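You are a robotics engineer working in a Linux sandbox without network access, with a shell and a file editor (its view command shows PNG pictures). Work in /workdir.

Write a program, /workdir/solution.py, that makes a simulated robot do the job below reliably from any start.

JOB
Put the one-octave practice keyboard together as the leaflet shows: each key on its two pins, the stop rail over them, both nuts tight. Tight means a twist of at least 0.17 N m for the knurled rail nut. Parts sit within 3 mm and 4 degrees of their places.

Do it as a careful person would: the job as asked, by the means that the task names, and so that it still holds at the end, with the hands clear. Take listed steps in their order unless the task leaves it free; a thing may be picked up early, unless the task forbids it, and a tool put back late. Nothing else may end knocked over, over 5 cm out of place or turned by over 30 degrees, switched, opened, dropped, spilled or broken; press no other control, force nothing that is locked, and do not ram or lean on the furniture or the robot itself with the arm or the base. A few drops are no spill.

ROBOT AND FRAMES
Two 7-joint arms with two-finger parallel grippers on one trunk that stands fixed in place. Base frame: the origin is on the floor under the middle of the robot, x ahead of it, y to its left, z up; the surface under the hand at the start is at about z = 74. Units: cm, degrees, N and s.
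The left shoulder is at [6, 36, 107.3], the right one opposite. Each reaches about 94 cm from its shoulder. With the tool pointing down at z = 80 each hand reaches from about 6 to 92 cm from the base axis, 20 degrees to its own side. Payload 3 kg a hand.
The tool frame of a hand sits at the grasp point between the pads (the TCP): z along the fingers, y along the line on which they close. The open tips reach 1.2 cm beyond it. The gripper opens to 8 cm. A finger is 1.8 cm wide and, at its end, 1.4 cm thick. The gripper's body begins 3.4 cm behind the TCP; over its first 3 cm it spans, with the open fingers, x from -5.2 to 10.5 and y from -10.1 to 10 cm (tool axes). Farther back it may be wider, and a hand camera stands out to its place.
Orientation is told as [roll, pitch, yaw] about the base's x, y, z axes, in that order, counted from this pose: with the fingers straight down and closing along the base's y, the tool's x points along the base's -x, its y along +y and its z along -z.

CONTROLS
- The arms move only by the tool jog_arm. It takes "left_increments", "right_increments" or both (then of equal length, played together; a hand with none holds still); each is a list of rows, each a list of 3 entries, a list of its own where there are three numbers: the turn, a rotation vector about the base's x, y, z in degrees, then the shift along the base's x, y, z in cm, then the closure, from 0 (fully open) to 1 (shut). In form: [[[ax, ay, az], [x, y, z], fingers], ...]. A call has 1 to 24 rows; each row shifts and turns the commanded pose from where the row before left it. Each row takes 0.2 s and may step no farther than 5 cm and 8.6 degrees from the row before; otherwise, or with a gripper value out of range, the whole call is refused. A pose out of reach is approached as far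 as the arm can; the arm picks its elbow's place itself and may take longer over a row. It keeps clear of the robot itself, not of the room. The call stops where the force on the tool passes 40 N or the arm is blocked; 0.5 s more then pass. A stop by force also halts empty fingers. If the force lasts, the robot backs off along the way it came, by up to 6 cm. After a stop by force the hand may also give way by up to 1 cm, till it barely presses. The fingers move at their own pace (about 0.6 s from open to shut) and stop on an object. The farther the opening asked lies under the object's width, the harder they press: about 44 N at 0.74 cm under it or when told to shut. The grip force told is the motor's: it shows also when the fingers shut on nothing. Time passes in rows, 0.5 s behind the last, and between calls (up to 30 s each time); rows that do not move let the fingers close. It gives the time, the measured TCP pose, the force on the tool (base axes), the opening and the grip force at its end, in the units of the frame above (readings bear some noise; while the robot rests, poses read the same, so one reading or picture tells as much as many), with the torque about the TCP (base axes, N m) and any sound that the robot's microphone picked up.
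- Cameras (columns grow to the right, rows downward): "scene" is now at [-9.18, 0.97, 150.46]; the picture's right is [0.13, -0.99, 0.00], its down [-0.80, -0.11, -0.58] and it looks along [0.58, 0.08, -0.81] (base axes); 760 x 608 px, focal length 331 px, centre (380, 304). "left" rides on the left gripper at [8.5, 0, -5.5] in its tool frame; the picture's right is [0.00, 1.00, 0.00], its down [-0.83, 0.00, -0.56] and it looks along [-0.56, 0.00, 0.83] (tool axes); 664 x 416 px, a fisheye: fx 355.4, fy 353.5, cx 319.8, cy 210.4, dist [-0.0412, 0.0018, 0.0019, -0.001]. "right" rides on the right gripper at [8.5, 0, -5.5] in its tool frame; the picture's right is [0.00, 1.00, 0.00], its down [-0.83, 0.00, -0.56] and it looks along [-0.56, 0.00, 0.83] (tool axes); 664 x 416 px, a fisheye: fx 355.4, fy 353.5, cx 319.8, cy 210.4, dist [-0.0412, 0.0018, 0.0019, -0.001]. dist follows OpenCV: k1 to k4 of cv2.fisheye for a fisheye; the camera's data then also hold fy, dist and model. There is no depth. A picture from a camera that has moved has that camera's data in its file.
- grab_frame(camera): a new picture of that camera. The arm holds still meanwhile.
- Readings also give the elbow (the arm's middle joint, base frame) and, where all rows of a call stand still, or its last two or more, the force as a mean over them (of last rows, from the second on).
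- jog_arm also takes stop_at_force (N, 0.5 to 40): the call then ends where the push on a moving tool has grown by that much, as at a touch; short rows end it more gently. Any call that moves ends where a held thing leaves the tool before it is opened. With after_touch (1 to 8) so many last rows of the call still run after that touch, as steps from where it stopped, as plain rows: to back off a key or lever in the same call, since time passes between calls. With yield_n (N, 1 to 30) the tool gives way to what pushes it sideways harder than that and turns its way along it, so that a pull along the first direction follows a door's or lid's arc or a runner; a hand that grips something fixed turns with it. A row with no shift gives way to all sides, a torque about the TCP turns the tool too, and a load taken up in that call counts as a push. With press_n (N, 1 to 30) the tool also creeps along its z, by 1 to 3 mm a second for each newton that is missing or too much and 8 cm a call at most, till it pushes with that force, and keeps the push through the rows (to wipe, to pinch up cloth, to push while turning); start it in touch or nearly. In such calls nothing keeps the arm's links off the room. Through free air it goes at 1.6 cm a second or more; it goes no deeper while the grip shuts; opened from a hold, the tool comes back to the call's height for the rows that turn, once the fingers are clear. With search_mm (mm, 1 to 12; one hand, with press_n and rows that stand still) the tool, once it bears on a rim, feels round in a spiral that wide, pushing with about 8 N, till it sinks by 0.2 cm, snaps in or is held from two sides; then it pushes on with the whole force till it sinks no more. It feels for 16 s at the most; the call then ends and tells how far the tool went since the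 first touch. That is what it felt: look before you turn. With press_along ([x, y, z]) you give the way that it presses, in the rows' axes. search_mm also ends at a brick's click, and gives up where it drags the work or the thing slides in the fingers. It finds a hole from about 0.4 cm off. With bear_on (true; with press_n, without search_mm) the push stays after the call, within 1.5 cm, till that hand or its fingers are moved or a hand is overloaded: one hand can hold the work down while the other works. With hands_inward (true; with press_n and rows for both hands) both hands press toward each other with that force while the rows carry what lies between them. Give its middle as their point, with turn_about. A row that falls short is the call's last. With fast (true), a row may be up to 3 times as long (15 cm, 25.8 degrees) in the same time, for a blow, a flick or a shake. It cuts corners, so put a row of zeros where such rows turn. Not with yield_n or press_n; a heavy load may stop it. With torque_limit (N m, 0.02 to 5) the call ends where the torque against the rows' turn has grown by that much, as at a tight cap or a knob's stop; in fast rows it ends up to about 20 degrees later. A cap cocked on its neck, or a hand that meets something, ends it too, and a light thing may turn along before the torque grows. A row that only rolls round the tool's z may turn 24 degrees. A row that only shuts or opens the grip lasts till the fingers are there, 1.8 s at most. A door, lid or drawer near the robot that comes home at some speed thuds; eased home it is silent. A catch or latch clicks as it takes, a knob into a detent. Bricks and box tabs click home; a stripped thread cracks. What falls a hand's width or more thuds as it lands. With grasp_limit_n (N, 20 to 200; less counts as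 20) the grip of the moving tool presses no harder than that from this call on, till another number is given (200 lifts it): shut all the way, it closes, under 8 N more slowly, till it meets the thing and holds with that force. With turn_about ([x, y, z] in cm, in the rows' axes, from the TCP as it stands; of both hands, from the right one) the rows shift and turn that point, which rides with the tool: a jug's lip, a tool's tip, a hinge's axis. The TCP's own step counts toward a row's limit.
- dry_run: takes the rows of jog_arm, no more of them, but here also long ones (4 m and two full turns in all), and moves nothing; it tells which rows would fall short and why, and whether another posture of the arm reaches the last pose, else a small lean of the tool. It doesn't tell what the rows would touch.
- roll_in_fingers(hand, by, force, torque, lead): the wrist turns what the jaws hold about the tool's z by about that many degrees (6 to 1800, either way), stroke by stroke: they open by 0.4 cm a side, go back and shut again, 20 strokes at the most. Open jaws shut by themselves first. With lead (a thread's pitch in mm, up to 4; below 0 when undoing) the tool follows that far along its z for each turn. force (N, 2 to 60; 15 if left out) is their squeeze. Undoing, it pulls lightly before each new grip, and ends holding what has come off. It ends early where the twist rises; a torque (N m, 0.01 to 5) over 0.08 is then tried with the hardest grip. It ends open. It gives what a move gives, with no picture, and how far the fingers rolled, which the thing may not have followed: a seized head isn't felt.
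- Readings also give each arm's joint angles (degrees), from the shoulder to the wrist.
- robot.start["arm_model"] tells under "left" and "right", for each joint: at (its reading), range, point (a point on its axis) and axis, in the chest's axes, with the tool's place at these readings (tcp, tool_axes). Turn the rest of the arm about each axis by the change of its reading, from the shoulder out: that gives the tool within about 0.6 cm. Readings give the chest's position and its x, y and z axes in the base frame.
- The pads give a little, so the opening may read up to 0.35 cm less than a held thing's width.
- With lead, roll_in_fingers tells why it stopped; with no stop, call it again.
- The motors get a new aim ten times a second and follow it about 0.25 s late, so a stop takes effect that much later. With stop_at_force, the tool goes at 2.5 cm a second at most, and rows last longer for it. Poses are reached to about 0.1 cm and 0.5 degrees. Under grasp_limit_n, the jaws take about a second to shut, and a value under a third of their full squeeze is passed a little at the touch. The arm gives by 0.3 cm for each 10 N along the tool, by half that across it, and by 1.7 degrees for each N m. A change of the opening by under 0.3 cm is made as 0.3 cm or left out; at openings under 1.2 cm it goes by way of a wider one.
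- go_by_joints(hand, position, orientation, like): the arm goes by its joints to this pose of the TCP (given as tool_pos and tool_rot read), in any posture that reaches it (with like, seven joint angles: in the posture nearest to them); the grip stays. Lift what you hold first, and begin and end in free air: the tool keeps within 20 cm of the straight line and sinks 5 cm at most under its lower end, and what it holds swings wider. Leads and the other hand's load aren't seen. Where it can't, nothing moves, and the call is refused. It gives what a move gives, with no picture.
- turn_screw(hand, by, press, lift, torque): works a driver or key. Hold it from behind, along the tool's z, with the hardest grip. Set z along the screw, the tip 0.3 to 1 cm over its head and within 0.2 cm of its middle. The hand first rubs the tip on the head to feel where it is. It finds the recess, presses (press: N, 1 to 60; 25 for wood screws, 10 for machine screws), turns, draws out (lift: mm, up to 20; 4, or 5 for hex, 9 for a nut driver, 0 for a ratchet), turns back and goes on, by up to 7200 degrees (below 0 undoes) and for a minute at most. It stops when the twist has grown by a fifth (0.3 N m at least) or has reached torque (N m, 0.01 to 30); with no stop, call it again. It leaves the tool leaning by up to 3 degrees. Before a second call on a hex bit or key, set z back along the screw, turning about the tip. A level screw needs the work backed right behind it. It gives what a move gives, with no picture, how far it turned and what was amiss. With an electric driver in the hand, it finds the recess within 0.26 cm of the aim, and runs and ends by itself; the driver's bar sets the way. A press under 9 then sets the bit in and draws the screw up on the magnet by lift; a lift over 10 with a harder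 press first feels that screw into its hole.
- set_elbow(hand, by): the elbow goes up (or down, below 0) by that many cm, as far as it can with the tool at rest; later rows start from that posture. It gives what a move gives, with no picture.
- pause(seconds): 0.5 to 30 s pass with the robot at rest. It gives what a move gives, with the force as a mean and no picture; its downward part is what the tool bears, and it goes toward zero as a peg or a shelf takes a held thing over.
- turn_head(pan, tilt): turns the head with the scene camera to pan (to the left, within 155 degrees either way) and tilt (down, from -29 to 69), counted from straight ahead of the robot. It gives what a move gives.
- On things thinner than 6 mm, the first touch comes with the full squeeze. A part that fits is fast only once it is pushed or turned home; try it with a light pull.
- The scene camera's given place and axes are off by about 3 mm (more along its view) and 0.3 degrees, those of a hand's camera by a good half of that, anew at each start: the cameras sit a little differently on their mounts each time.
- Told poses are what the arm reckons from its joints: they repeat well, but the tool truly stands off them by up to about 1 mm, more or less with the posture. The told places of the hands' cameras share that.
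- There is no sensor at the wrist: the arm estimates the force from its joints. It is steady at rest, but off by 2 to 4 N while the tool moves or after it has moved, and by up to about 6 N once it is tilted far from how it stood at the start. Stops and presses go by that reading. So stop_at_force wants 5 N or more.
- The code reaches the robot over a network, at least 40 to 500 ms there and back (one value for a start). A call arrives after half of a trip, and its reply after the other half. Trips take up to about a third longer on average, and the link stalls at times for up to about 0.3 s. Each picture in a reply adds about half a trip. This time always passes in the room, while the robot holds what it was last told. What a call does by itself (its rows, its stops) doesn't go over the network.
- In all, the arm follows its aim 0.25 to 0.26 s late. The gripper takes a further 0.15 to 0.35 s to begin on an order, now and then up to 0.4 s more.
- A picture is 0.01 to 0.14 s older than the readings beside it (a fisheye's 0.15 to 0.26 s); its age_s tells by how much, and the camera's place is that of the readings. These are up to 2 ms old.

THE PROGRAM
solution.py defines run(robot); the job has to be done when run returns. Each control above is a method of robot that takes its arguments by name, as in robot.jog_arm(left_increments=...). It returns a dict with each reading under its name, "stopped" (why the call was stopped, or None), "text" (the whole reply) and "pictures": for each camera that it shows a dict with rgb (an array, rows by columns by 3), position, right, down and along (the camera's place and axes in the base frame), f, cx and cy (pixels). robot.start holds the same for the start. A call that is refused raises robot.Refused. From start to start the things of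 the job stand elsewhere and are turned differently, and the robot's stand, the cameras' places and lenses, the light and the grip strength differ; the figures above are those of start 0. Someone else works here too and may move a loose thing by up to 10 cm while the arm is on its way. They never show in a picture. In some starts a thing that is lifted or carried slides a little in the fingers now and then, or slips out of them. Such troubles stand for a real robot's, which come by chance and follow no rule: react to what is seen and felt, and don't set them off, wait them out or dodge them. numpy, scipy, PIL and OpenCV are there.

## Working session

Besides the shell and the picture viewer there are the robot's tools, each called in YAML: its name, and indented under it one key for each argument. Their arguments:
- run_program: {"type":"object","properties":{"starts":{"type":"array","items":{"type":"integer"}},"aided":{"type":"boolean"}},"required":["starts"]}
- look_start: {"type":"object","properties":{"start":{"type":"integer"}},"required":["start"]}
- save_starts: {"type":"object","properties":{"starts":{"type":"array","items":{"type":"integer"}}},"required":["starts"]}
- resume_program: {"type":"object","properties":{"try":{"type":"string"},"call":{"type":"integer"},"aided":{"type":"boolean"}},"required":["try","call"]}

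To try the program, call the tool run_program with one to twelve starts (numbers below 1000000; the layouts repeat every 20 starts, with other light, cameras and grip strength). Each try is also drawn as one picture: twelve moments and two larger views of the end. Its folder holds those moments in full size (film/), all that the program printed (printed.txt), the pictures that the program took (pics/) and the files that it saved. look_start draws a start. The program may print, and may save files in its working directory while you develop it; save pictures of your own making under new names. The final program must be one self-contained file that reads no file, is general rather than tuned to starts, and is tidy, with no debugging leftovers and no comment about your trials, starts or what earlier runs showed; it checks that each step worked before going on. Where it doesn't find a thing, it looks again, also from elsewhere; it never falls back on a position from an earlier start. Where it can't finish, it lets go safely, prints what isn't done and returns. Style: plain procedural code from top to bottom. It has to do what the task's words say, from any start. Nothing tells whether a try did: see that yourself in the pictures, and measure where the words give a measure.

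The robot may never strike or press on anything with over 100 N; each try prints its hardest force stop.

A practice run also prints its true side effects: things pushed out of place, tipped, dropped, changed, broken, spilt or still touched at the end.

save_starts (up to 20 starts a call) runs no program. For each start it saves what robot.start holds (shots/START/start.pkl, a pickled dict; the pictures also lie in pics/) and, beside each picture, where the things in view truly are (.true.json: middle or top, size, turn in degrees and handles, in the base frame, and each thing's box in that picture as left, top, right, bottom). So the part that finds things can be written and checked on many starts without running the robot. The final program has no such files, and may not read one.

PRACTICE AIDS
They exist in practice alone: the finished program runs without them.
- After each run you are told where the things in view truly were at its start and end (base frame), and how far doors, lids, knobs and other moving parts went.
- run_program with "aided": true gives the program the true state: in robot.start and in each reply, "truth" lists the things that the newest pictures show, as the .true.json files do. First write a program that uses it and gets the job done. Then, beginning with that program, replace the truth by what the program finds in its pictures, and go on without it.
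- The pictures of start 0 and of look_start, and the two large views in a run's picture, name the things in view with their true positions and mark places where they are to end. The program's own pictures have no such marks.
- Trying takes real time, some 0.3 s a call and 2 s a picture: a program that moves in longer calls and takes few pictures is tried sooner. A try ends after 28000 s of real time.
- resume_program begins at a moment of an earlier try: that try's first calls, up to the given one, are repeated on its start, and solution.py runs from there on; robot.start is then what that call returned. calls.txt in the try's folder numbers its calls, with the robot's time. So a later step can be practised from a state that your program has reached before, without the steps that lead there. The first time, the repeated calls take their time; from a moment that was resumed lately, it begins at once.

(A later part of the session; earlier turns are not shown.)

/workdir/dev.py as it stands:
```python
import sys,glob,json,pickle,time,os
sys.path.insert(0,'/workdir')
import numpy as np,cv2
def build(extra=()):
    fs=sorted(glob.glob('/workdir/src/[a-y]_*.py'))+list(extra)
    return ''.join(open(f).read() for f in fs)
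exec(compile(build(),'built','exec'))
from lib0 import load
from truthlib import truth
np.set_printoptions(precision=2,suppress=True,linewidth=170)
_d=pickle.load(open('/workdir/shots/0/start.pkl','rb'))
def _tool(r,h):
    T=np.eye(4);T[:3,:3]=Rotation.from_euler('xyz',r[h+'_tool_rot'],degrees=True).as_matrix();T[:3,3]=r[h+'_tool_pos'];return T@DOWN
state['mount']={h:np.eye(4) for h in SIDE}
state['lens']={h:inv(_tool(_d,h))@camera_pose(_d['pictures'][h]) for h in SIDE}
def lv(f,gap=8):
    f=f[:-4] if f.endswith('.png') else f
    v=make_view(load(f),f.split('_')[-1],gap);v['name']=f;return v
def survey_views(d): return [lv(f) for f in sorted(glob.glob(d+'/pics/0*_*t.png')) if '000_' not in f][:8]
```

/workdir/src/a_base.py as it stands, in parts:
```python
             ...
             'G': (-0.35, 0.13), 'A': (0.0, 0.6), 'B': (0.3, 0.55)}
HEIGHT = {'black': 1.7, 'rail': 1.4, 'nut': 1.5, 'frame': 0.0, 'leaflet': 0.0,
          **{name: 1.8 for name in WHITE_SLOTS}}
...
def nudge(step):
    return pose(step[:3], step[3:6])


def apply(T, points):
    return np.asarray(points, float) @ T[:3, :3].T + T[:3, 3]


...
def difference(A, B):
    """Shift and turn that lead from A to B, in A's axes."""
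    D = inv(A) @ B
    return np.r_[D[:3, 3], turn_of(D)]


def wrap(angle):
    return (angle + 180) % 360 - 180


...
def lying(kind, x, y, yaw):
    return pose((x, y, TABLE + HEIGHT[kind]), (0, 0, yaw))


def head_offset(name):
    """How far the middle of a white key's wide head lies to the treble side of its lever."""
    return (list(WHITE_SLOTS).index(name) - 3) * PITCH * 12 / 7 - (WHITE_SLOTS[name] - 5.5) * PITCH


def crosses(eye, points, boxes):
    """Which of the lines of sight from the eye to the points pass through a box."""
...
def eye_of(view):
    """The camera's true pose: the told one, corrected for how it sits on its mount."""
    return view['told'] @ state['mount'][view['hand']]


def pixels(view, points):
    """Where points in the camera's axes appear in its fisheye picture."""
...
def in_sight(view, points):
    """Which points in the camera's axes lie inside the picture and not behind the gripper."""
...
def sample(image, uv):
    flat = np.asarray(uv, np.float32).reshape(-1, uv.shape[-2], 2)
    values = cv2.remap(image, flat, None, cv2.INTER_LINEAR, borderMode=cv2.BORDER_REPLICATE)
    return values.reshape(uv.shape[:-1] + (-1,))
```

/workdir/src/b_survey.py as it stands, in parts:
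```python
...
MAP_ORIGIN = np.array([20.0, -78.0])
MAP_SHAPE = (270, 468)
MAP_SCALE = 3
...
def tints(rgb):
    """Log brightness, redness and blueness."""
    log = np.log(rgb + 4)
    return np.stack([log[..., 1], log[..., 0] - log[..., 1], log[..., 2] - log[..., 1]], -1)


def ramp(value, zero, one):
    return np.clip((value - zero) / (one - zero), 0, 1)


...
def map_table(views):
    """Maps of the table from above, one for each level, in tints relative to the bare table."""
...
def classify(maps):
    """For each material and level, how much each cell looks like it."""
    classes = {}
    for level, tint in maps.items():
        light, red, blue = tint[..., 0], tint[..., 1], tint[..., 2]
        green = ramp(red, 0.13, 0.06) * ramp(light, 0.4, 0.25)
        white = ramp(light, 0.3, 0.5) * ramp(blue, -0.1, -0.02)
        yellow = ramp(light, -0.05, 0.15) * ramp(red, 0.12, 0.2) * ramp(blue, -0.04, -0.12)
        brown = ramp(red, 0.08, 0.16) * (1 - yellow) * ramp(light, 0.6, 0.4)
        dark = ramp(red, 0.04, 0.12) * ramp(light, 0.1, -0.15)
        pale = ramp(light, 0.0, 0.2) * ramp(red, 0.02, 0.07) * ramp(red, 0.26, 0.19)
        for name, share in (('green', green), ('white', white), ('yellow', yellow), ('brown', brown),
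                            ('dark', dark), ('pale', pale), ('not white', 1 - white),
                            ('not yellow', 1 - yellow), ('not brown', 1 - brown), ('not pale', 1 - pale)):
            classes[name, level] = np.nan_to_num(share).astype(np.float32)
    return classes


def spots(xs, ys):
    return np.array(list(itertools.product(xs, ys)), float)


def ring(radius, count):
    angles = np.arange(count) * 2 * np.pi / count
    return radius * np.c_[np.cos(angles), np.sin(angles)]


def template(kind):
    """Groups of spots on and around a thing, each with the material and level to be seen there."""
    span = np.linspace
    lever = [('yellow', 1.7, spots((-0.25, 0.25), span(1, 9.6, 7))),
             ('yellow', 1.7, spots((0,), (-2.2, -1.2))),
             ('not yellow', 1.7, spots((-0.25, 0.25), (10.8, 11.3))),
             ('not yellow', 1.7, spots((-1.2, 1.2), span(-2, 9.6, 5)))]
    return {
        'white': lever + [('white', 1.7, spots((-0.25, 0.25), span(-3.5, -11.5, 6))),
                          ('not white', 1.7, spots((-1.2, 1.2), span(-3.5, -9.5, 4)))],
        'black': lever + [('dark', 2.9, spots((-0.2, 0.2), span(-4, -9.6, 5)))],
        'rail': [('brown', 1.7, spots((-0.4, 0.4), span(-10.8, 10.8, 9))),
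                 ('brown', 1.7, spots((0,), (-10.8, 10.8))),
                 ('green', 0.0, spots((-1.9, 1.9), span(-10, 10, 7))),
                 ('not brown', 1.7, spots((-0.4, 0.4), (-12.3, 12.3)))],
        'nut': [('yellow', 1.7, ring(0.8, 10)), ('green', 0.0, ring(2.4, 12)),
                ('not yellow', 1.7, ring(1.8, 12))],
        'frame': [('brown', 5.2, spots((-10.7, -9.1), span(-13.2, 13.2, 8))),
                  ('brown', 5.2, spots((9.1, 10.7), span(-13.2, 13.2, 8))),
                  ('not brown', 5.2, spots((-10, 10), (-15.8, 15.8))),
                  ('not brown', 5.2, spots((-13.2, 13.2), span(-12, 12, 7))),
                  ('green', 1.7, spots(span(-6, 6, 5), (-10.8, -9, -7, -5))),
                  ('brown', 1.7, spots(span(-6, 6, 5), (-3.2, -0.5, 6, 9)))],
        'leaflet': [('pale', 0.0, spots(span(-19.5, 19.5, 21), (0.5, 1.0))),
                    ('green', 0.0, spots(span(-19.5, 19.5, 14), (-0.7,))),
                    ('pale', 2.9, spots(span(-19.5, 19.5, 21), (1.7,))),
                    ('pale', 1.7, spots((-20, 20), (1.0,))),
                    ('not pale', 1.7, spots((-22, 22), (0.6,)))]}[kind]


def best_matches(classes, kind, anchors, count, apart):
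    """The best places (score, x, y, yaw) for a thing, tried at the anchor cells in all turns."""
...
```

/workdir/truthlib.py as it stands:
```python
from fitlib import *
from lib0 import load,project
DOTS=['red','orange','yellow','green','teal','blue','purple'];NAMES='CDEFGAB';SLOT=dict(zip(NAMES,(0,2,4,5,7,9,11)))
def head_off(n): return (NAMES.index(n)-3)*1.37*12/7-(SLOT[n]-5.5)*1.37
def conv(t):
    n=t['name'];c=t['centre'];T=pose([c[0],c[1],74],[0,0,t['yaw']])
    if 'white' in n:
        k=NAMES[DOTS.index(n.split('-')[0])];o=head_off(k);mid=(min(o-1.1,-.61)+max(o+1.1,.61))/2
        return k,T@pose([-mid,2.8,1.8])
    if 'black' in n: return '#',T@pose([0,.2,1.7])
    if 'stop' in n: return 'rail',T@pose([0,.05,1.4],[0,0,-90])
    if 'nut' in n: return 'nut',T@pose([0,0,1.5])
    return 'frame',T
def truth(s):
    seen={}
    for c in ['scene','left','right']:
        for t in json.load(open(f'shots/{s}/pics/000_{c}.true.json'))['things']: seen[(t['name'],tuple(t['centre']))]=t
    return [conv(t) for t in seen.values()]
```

View /workdir/tmp/m.png

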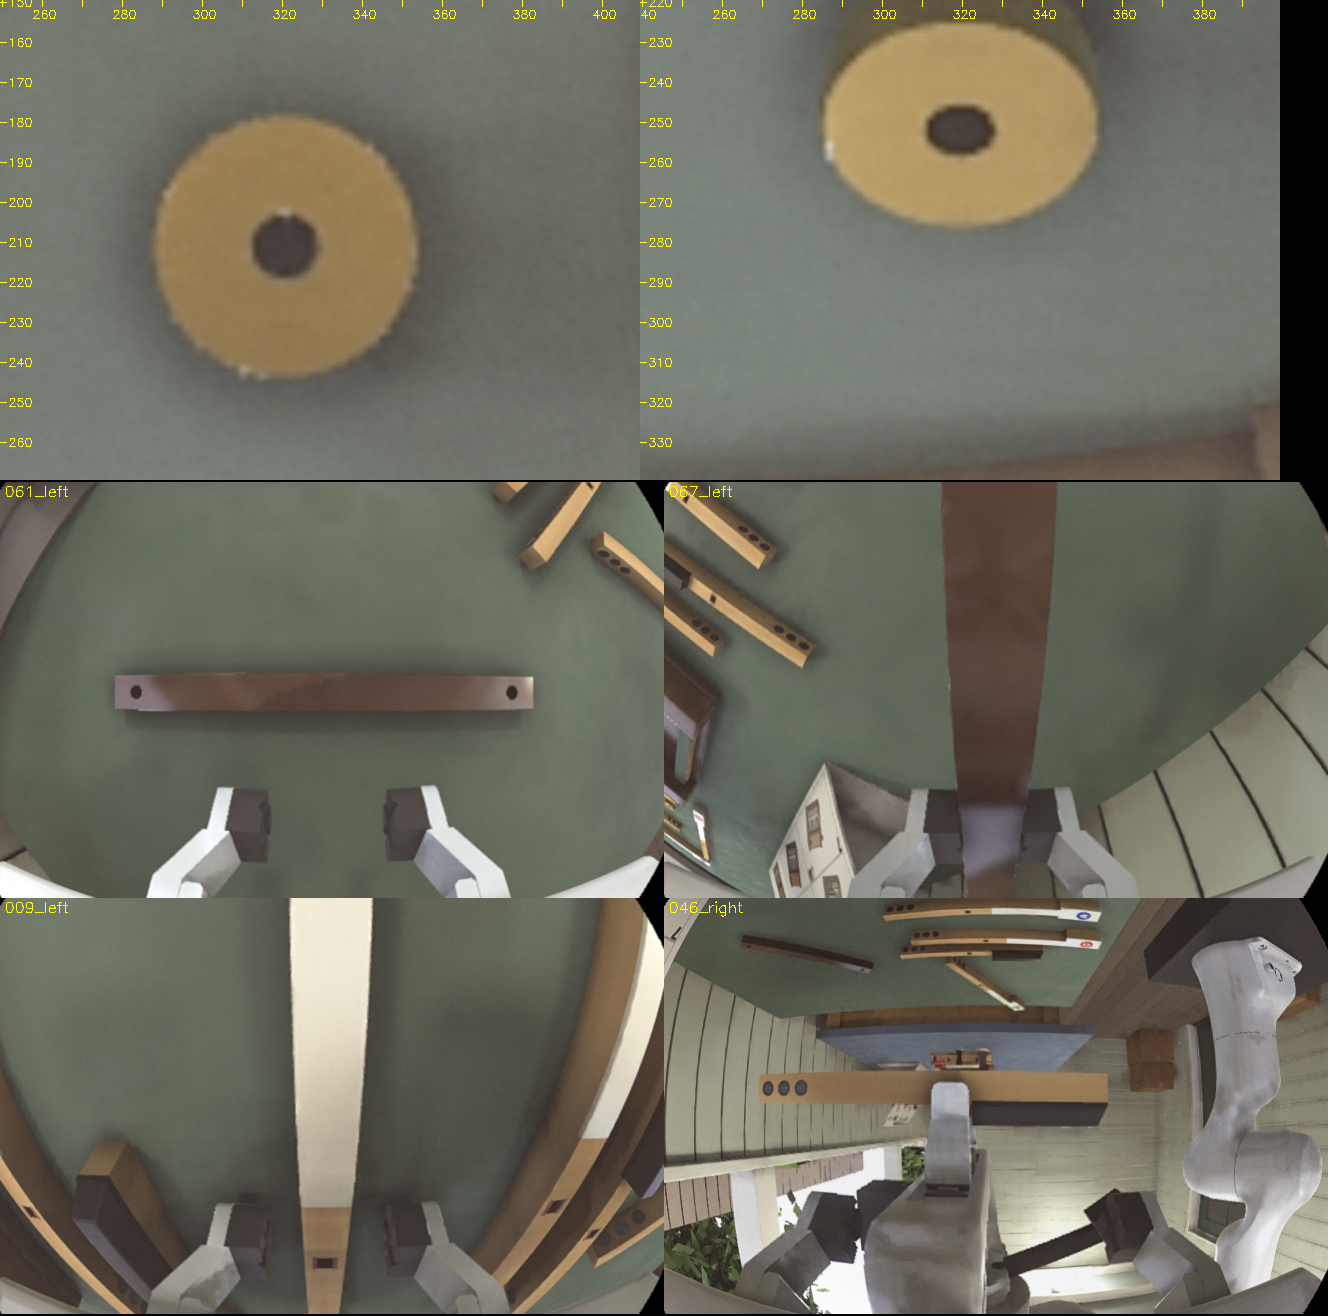

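```bash
cd /workdir && python - <<'EOF'
s=open('src/b_survey.py').read()
s=s.replace("""        for name, share in (('green', green), ('white', white), ('yellow', yellow), ('brown', brown),
                            ('dark', dark), ('pale', pale), ('not white', 1 - white),
                            ('not yellow', 1 - yellow), ('not brown', 1 - brown), ('not pale', 1 - pale)):
            classes[name, level] = np.nan_to_num(share).astype(np.float32)
""","""        brass = ramp(red, 0.08, 0.16) * ramp(blue, -0.18, -0.28)
        for name, share in dict(green=green, white=white, yellow=yellow, brown=brown, dark=dark,
                                pale=pale, brass=brass).items():
            classes[name, level] = np.nan_to_num(share).astype(np.float32)
            classes['not ' + name, level] = 1 - classes[name, level]
""")
s=s.replace("""        'black': lever + [('dark', 2.9, spots((-0.2, 0.2), span(-4, -9.6, 5)))],
""","""        'black': lever + [('dark', 2.9, spots((-0.2, 0.2), span(-4, -9.6, 5))),
                          ('not dark', 2.9, spots((-1.6, 1.6), (-5, -7, -9, -12)))],
""")
s=s.replace("""        'nut': [('yellow', 1.7, ring(0.8, 10)), ('green', 0.0, ring(2.4, 12)),
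                ('not yellow', 1.7, ring(1.8, 12))],
""","""        'nut': [('brass', 1.7, ring(0.8, 10)), ('not brass', 1.7, ring(1.9, 12)),
                ('not yellow', 1.7, ring(1.9, 12))],
""")
open('src/b_survey.py','w').write(s)
EOF
cat > src/c_fit.py <<'EOF'

# ---------------------------------------------------------------- fitting outlines

# Across an edge, going outward: which channels change, and whether the sign is known.
BRIGHT = (-1, 0, 0, 1)
DARK = (1, 0, 0, 1)
GREEN_FELT = (0, 1, 0, 1)
RED_FELT = (0, -1, 0, 1)
ANY = (1, 1, 1, 0)


def line(start, end, outward, look, rim=False, step=0.3):
    """Rows of point, direction, outward, look and whether it only shows as a silhouette."""
    count = max(3, int(norm(np.subtract(end, start)) / step) + 1)
    along = np.subtract(end, start) / norm(np.subtract(end, start))
    return [[*point, *along, *outward, *look, rim] for point in np.linspace(start, end, count)]


def circle(centre, radius, look, count):
    return [[centre[0] + radius * c, centre[1] + radius * s, centre[2], -s, c, 0, c, s, 0, *look, False]
            for c, s in ring(1, count)]


def sides(half, start, end, z, look, middle=0.0, rim=False, step=0.3):
    return [row for s in (-1, 1) for row in
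            line((middle + s * half, start, z), (middle + s * half, end, z), (s, 0, 0), look, rim, step)]


def across(left, right, y, z, facing, look, rim=False, step=0.12):
    return line((left, y, z), (right, y, z), (0, facing, 0), look, rim, step)


def outline(kind):
    """The edges of a thing that show in a picture."""
    if kind == 'nut':
        return np.array(circle((0, 0, 0), 1.25, BRIGHT, 36) + circle((0, 0, 0), 0.3, DARK, 12))
    if kind == 'rail':
        rows = sides(0.85, -11, 11, 0, ANY, rim=True)
        for s in (-1, 1):
            rows += across(-0.6, 0.6, 11.4 * s, 0, s, ANY, True) + circle((0, STUD_X * s, 0), 0.36, ANY, 14)
        return np.array(rows)
    if kind == 'frame':
        rows = sides(11.347, -13.6, 13.6, 5.11, ANY, rim=True, step=0.45)
        rows += sides(8.34, -11, -4.7, 2.09, GREEN_FELT, step=0.45)
        rows += sides(8.34, 11.2, 12.4, 3.18, GREEN_FELT, step=0.45)
        for left, right in ((-11, -8.9), (8.9, 11)):
            rows += across(left, right, 14.04, 5.11, 1, ANY, True, 0.2)
            rows += across(left, right, -14.0, 5.11, -1, ANY, True, 0.2)
        for front, back, z, look in ((-11.465, -4.18, 2.09, GREEN_FELT), (2.71, 3.51, 3.18, RED_FELT),
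                                     (10.79, 12.8, 3.18, GREEN_FELT)):
            rows += across(-7.8, 7.8, front, z, -1, look, True, 0.45)
            rows += across(-7.8, 7.8, back, z, 1, look, True, 0.45)
        return np.array(rows)
    rows = across(-0.4, 0.4, 10.2, 0, 1, BRIGHT)
    rows += across(-0.12, 0.12, -0.32, 0, -1, DARK, step=0.05) + across(-0.12, 0.12, 0.32, 0, 1, DARK, step=0.05)
    if kind == 'black':
        rows += sides(0.6, -2.4, 9.9, 0, BRIGHT) + sides(0.57, -9.6, -3.2, 1.2, ANY)
        return np.array(rows + across(-0.4, 0.4, -2.8, 1.2, 1, DARK, True)
                        + across(-0.4, 0.4, -2.8, 0, 1, DARK))
    rows += sides(0.61, -10.4, 9.9, 0, BRIGHT) + across(-0.4, 0.4, -2.8, 0, 1, BRIGHT)
    if kind in WHITE_SLOTS:
        middle = head_offset(kind)
        rows += sides(1.1, -15.5, -11.1, 0, BRIGHT, middle)
        rows += across(middle - 0.85, middle + 0.85, -15.8, 0, -1, BRIGHT, step=0.2)
    return np.array(rows)


def body(kind):
    """The boxes that a thing is made of."""
    if kind == 'nut':
        return [((-1.25, -1.25, -1.5), (1.25, 1.25, 0))]
    if kind == 'rail':
        return [((-0.85, -11.4, -1.4), (0.85, 11.4, 0))]
    if kind == 'frame':
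        boxes = [((8.4, -14.05, 0), (11.35, 14.05, 5.1)), ((-11.35, -14.05, 0), (-8.4, 14.05, 5.1)),
                 ((-8.4, -14, 0), (8.4, -13, 3.1))]
        return boxes + [((x - 0.3, STUD_Y - 0.3, 5), (x + 0.3, STUD_Y + 0.3, STUD_TOP)) for x in (-STUD_X, STUD_X)]
    if kind == 'black':
        return [((-0.6, -10.6, -1.7), (0.6, 10.2, 0)), ((-0.57, -10.4, 0), (0.57, -2.8, 1.2))]
    middle = head_offset(kind) if kind in WHITE_SLOTS else 0.0
    return [((-0.61, -10.8, -1.8), (0.61, 10.2, 0)), ((middle - 1.1, -15.8, -1.8), (middle + 1.1, -10.8, 0))]


def seen_edges(view, edges, T, kind, covers):
    """The edge rows that the view can show, with the thing at T in the camera's axes."""
    eye, points, outward = inv(T)[:3, 3], edges[:, :3], edges[:, 6:9]
    seen = in_sight(view, apply(T, points))
    seen &= (edges[:, 13] == 0) | (((eye - points) * outward).sum(1) < 0.05 * (eye[2] - points[:, 2]))
    seen &= ~crosses(eye, points + (0, 0, 0.1) + 0.15 * (eye - points) / norm(eye - points, axis=1)[:, None],
                     body(kind))
    for cover, place in covers:
        local = inv(place) @ eye_of(view) @ T
        boxes = [(np.subtract(low, (0.12, 0.12, 0)), np.add(high, (0.12, 0.12, 0))) for low, high in body(cover)]
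        seen &= ~crosses(apply(local, eye), apply(local, points), boxes)
    return edges[seen]


def find_edges(view, edges, T, reach):
    """Searches across each edge for the sharpest step: its pixel, normal and strength."""
    uv = pixels(view, apply(T, edges[:, :3]))
    along = pixels(view, apply(T, edges[:, :3] + 0.02 * edges[:, 3:6])) - uv
    along /= norm(along, axis=1)[:, None] + 1e-12
    normal = np.c_[-along[:, 1], along[:, 0]]
    outward = pixels(view, apply(T, edges[:, :3] + 0.02 * edges[:, 6:9])) - uv
    normal *= np.sign((normal * outward).sum(1))[:, None]
    steps = np.arange(-reach - 2, reach + 2.01, 0.5)
    grid = (uv[:, None, None] + steps[:, None, None] * normal[:, None, None]
            + np.array([-1.5, 0, 1.5])[:, None] * along[:, None, None])
    profile = sample(view['channels'], grid.reshape(len(uv), -1, 2)).reshape(len(uv), len(steps), 3, 3).mean(2)
    slope = 2 * gaussian_filter1d(profile, 1.6, axis=1, order=1) * edges[:, None, 9:12]
    strength = np.where(edges[:, 12:13] > 0, np.maximum(slope.sum(2), 0), norm(slope, axis=2))
    score = strength / (gaussian_filter1d(profile[..., 0], 3, axis=1) + 20) * np.exp(-0.5 * (steps / reach) ** 2)
    best, rows = score[:, 4:-4].argmax(1) + 4, np.arange(len(uv))
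    before, peak, after = (strength[rows, best + k] for k in (-1, 0, 1))
    offset = steps[best] + 0.5 * np.clip((after - before) / (2 * np.maximum(2 * peak - before - after, 1e-6)), -1, 1)
    return uv + offset[:, None] * normal, normal, peak * (peak >= 0.97 * np.maximum(before, after))


def adjust(kind, views, place, spread, reaches, covers=()):
    """Fits the numbers x, of prior spread about zero, so that place(x, i) puts the outline on view i.

    Returns x and the share of the edges that were met, of those along or across, whichever is less.
    """
    edges, spread = outline(kind), np.asarray(spread, float)
    x, met = np.zeros(len(spread)), []
    for reach in reaches:
        normal_matrix, gradient, met = np.diag(spread ** -2), x / spread ** 2, []
        for i, view in enumerate(views):
            T = place(x, i)
            seen = seen_edges(view, edges, T, kind, covers)
            if len(seen) < 6:
                continue
            found, normal, strength = find_edges(view, seen, T, reach)
            misses = np.array([((pixels(view, apply(place(x + step, i), seen[:, :3])) - found) * normal).sum(1)
                               for step in np.vstack([0 * x, 1e-3 * np.eye(len(x))])])
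            miss, slopes = misses[0], (misses[1:] - misses[0]) / 1e-3
            weight = ramp(strength, 1.5, 5.5) / (1 + (miss / (reach / 3)) ** 2) / 1.5 ** 2
            normal_matrix += (slopes * weight) @ slopes.T
            gradient = gradient + slopes @ (weight * miss)
            met.append(np.c_[np.abs(seen[:, 4]) > 0.7, (strength > 2) & (np.abs(miss) < 1.3)])
        x = x - np.linalg.solve(normal_matrix, gradient)
    met = np.vstack(met + [np.zeros((0, 2), bool)])
    return x, min(met[met[:, 0] == lengthwise, 1].sum() / max(6, (met[:, 0] == lengthwise).sum())
                  for lengthwise in (True, False))


def fit(kind, view, base, spread, reach, inner=np.eye(4), covers=()):
    """The pose base @ small move @ inner that fits the view, and how well it does."""
    camera = inv(eye_of(view)) @ base
    reaches = [r for r in (20, 14, 10, 7, 5) if r <= reach] + [4, 3, 2, 2]
    x, quality = adjust(kind, [view], lambda x, i: camera @ nudge(x) @ inner, spread, reaches, covers)
    return base @ nudge(x) @ inner, quality

EOF
cat > src/d_locate.py <<'EOF'

# ---------------------------------------------------------------- the survey

ON_TABLE = (0.7, 0.7, 0.03, 0.05, 0.05, 2.5)


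def best_view(views, T, points):
    """The view that shows most of these points of a thing, from nearest by."""
    def merit(view):
        seen = apply(inv(eye_of(view)) @ T, points)
        return in_sight(view, seen).mean() - 0.01 * norm(seen, axis=1).mean()
    return max(views, key=merit)


def blot(mask, T, boxes, margin):
    """Marks a thing's footprint in a map."""
    for low, high in boxes:
        corners = spots((low[0] - margin, high[0] + margin), (low[1] - margin, high[1] + margin))
        cells = (apply(T, np.c_[corners, np.zeros(4)])[:, :2] - MAP_ORIGIN) * MAP_SCALE
        cv2.fillConvexPoly(mask, np.rint(cells[[0, 1, 3, 2], ::-1]).astype(np.int32), 1)


def near(share, cells):
    return cv2.dilate(share, np.ones((2 * cells + 1, 2 * cells + 1))) > 0.5


def name_white_keys(keys, views, names):
    """Gives each white key the name whose dot is most like its own."""
    costs = np.zeros((len(keys), len(names)))
    for i, key in enumerate(keys):
        view = best_view(views, key['pose'], [(0, y, 0) for y in (-15, -14, -13, -8, -3, 0)])
        T = fit('white', view, key['pose'], ON_TABLE, 5)[0]
        cell = np.clip(np.rint((T[:2, 3] - MAP_ORIGIN) * MAP_SCALE).astype(int), 0, np.subtract(MAP_SHAPE, 1))
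        for j, name in enumerate(names):
            dot = np.c_[ring(0.65, 16) + (head_offset(name), -13.8), np.zeros(16)]
            tint = tints(sample(view['rgb'], pixels(view, apply(inv(eye_of(view)) @ T, dot))))
            costs[i, j] = norm(np.median(tint - view['table'][tuple(cell)], axis=0)[1:] - DOT_TINTS[name])
    print(costs.round(2)) if state.get('verbose') else None
    for i, j in zip(*linear_sum_assignment(costs)):
        keys[i]['kind'] = names[j]


def read_table(views, wanted):
    """Finds the frame, the leaflet and the wanted kinds of loose part in the views."""
    classes = classify(map_table(views))
    found, taken = {'parts': []}, np.zeros(MAP_SHAPE, np.uint8)
    coarse = (np.indices(MAP_SHAPE) % 2 == 0).all(0)
    for kind, anchors, least in (('frame', near(classes['brown', 1.7], 0) & coarse, 0.4),
                                 ('leaflet', near(classes['pale', 0.0], 1) & near(classes['green', 0.0], 1), 0.45)):
        for score, *place in best_matches(classes, kind, anchors, 1, 8):
            if score > least:
                found[kind] = lying(kind, *place)
    if 'frame' in found:
        blot(taken, found['frame'], [((-11.4, -14.1), (11.4, 14.1))], 0)
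    if 'leaflet' in found:
        blot(taken, found['leaflet'], [((-21, 0), (21, 40))], 0)
    names = [name for name in WHITE_SLOTS if name in wanted]
    for kind, count, anchors in (('white', len(names), near(classes['yellow', 1.7], 2)),
                                 ('black', wanted.count('black'), near(classes['yellow', 1.7], 2)),
                                 ('rail', wanted.count('rail'), near(classes['brown', 1.7], 0)),
                                 ('nut', wanted.count('nut'), near(classes['brass', 1.7], 2))):
        for score, *place in best_matches(classes, kind, anchors & (taken == 0), count + 4, 1.5) if count else []:
            T = lying(kind, *place)
            cell = np.rint((np.array(place[:2]) - MAP_ORIGIN) * MAP_SCALE).astype(int)
            if count == 0 or score < 0.45 or taken[tuple(cell)]:
                continue
            T, quality = fit(kind, best_view(views, T, outline(kind)[::5, :3]), T, ON_TABLE, 7)
            print(kind, '%.2f %.2f' % (score, quality), end='; ') if state.get('verbose') else None
            if quality > 0.3:
                found['parts'].append({'kind': kind, 'pose': T})
                blot(taken, T, body(kind), 0.3)
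                count -= 1
    name_white_keys([part for part in found['parts'] if part['kind'] == 'white'], views, names)
    return found

EOF
python - <<'EOF'
s=open('/workdir/src/b_survey.py').read()
s=s.replace("""        'rail': [('brown', 1.7, spots((-0.4, 0.4), span(-10.8, 10.8, 9))),""","""        'rail': [('brown', 1.7, spots((-0.4, 0.4), span(-10.8, 10.8, 9))),""")
open('/workdir/src/b_survey.py','w').write(s)
EOF
cat > t1.py <<'EOF'
from dev import *
W=list('CDEFGAB')+['black']*5+['rail','nut','nut']
for s in map(int,sys.argv[1:]):
    state['verbose']=s==0
    V=survey_views(f'runs/006_start{s}');t=time.time()
    F=read_table(V,W);tr=truth(s);o=[]
    for p in F['parts']:
        k='#' if p['kind']=='black' else p['kind']
        d=min((difference(T,p['pose']) for n,T in tr if n==k),key=lambda d:norm(d[:2]))
        o.append('%s %.1f,%.1f,%.0f'%(k,d[0],d[1],0 if k=='nut' else wrap(2*d[5])/2 if k=='rail' else d[5]))
    print(s,len(o),' | '.join(o),'%.1fs'%(time.time()-t))
EOF
python t1.py 0 1 2 3 4 5 6 7 8 9
```

```text
Traceback (most recent call last):
  File "/workdir/t1.py", line 6, in <module>
    F=read_table(V,W);tr=truth(s);o=[]
  File "built", line 503, in read_table
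  File "built", line 83, in lying
KeyError: 'white'
```

```bash
cd /workdir && sed -i "s/^HEIGHT = {'black': 1.7,/HEIGHT = {'white': 1.8, 'black': 1.7,/" src/a_base.py && python t1.py 0 1 2 3 4 5 6 7 8 9
```

```text
white 1.00 0.92; white 1.00 0.94; white 1.00 0.83; white 1.00 0.62; white 1.00 0.79; white 1.00 0.67; white 1.00 0.89; black 0.87 0.71; black 0.83 0.71; black 0.69 0.67; black 0.65 0.91; black 0.60 0.48; rail 1.00 0.71; nut 1.00 0.92; nut 1.00 0.92; [[0.05 0.28 0.78 0.57 0.89 0.6  0.49]
 [0.61 0.41 0.11 0.23 0.61 1.15 1.08]
 [0.84 0.54 0.75 0.12 0.35 0.59 0.59]
 [0.84 0.8  0.84 0.22 0.04 0.51 0.59]
 [0.67 0.81 1.16 0.31 0.41 0.05 0.37]
 [0.58 0.51 1.07 0.24 0.46 0.38 0.03]
 [0.41 0.11 0.69 0.38 0.8  0.86 0.54]]
0 15 C -0.2,-0.1,0 | E -0.2,-0.2,0 | F 0.0,-0.2,-0 | G 0.3,-0.1,-0 | A -0.2,-0.3,-0 | B -0.2,0.1,0 | D 0.2,0.3,1 | # -0.1,-0.2,0 | # 0.1,-0.1,-0 | # 0.1,0.0,-0 | # -0.3,-0.1,-0 | # 0.3,-0.2,1 | rail -0.0,-0.2,-0 | nut -0.1,0.1,0 | nut -0.1,-0.2,0 4.3s
1 14 G 0.2,0.3,0 | C 0.3,-0.2,-0 | E 0.3,-0.4,0 | D -0.3,-0.1,0 | A 0.4,-0.4,0 | F 0.5,0.0,0 | B 0.4,0.1,0 | # 0.3,0.4,1 | # 0.3,-0.3,0 | # 0.3,0.1,0 | # -0.3,0.0,-0 | rail -0.3,-0.4,-0 | nut -0.3,0.2,0 | nut -0.4,-0.0,0 5.7s
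2 15 D 0.1,-0.3,0 | E 0.0,-0.2,-0 | C 0.0,-0.2,0 | A -0.0,-0.2,0 | B 0.0,-0.2,0 | G -0.1,-0.2,1 | F -0.0,-0.1,0 | # -0.0,-0.2,-0 | # 0.2,0.1,1 | # -0.0,0.0,1 | # 0.2,-0.3,1 | # 0.1,-0.1,1 | rail -0.0,0.0,0 | nut -0.2,-0.2,0 | nut -0.0,-0.1,0 5.4s
3 15 F -0.1,0.2,0 | C 0.1,-0.3,0 | G -0.0,-0.1,0 | A 0.1,-0.3,0 | D 0.0,-0.1,-0 | B -0.1,0.1,0 | E 0.2,0.2,0 | # -0.2,-0.3,-2 | # 0.1,0.0,0 | # 0.0,-0.1,-1 | # -0.0,0.0,-1 | # -0.3,0.0,-1 | rail 0.2,0.1,0 | nut 0.0,0.1,0 | nut 0.0,0.0,0 4.4s
4 15 F 0.0,0.1,0 | C 0.1,-0.1,0 | A 0.1,-0.1,0 | B 0.1,-0.1,-0 | G 0.1,-0.2,0 | D 0.1,-0.1,-0 | E 0.1,-0.1,-0 | # -0.1,0.2,-1 | # -0.3,0.0,-3 | # -0.3,0.1,-1 | # 0.1,-0.1,0 | # 0.1,-0.1,1 | rail 0.1,0.2,0 | nut 0.0,0.1,0 | nut -0.1,0.2,0 4.4s
5 15 F -0.0,0.1,-0 | A -0.0,-0.3,0 | E -0.0,-0.2,0 | B 0.1,-0.2,-0 | C -0.1,-0.2,0 | G 0.0,-0.1,-0 | D -0.1,-0.2,0 | # -0.5,-0.0,-4 | # 0.0,-0.2,0 | # 0.1,-0.1,1 | # 0.0,-0.6,1 | # -0.1,-0.2,-1 | rail 0.1,-0.1,0 | nut 0.1,-0.1,0 | nut -0.2,-0.0,0 5.0s
6 14 F 0.1,0.1,0 | D 0.0,0.2,-0 | A 0.2,-0.2,0 | E 0.1,-0.2,0 | G 0.2,-0.1,-0 | B -0.2,-0.2,0 | C 0.3,0.0,0 | # -0.1,-0.1,-1 | # 0.0,-0.2,0 | # 0.1,-0.1,-0 | # 0.1,-0.2,1 | rail 0.2,-0.1,0 | nut 0.0,0.0,0 | nut -0.3,-0.2,0 5.8s
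7 15 F 0.2,-0.1,-0 | E 0.2,-0.2,-0 | A 0.2,-0.1,-0 | G 0.2,-0.1,0 | C 0.2,-0.1,0 | B 0.2,-0.0,0 | D 0.1,-0.1,-0 | # -0.1,0.2,0 | # 0.3,-0.2,0 | # 0.3,-0.1,1 | # 0.2,-0.1,0 | # 0.1,-0.1,-0 | rail -0.2,-0.2,-0 | nut -0.2,0.1,0 | nut -0.2,-0.2,0 4.9s
8 15 C -0.2,0.3,-0 | A 0.1,-0.4,0 | D 0.3,0.1,-0 | G 0.3,-0.1,-0 | B -0.1,0.0,0 | F 0.1,-0.3,-0 | E -0.3,-0.0,-0 | # 0.5,0.1,1 | # -0.0,-0.3,1 | # 0.2,0.1,-0 | # 0.2,0.1,-0 | # 0.3,-0.0,1 | rail 0.1,0.3,-0 | nut 0.2,-0.2,0 | nut 0.1,-0.2,0 5.1s
9 14 D 0.2,0.1,-0 | E 0.1,-0.2,0 | B 0.2,0.0,0 | F 0.1,-0.0,-0 | C 0.2,-0.2,0 | A 0.2,-0.1,-0 | G 0.1,-0.2,-0 | # -0.2,0.0,-0 | # 0.1,-0.1,-0 | # 0.2,0.1,-0 | # 0.2,-0.1,0 | rail 0.1,0.2,-0 | nut 0.1,-0.2,0 | nut 0.1,0.2,0 5.0s
```

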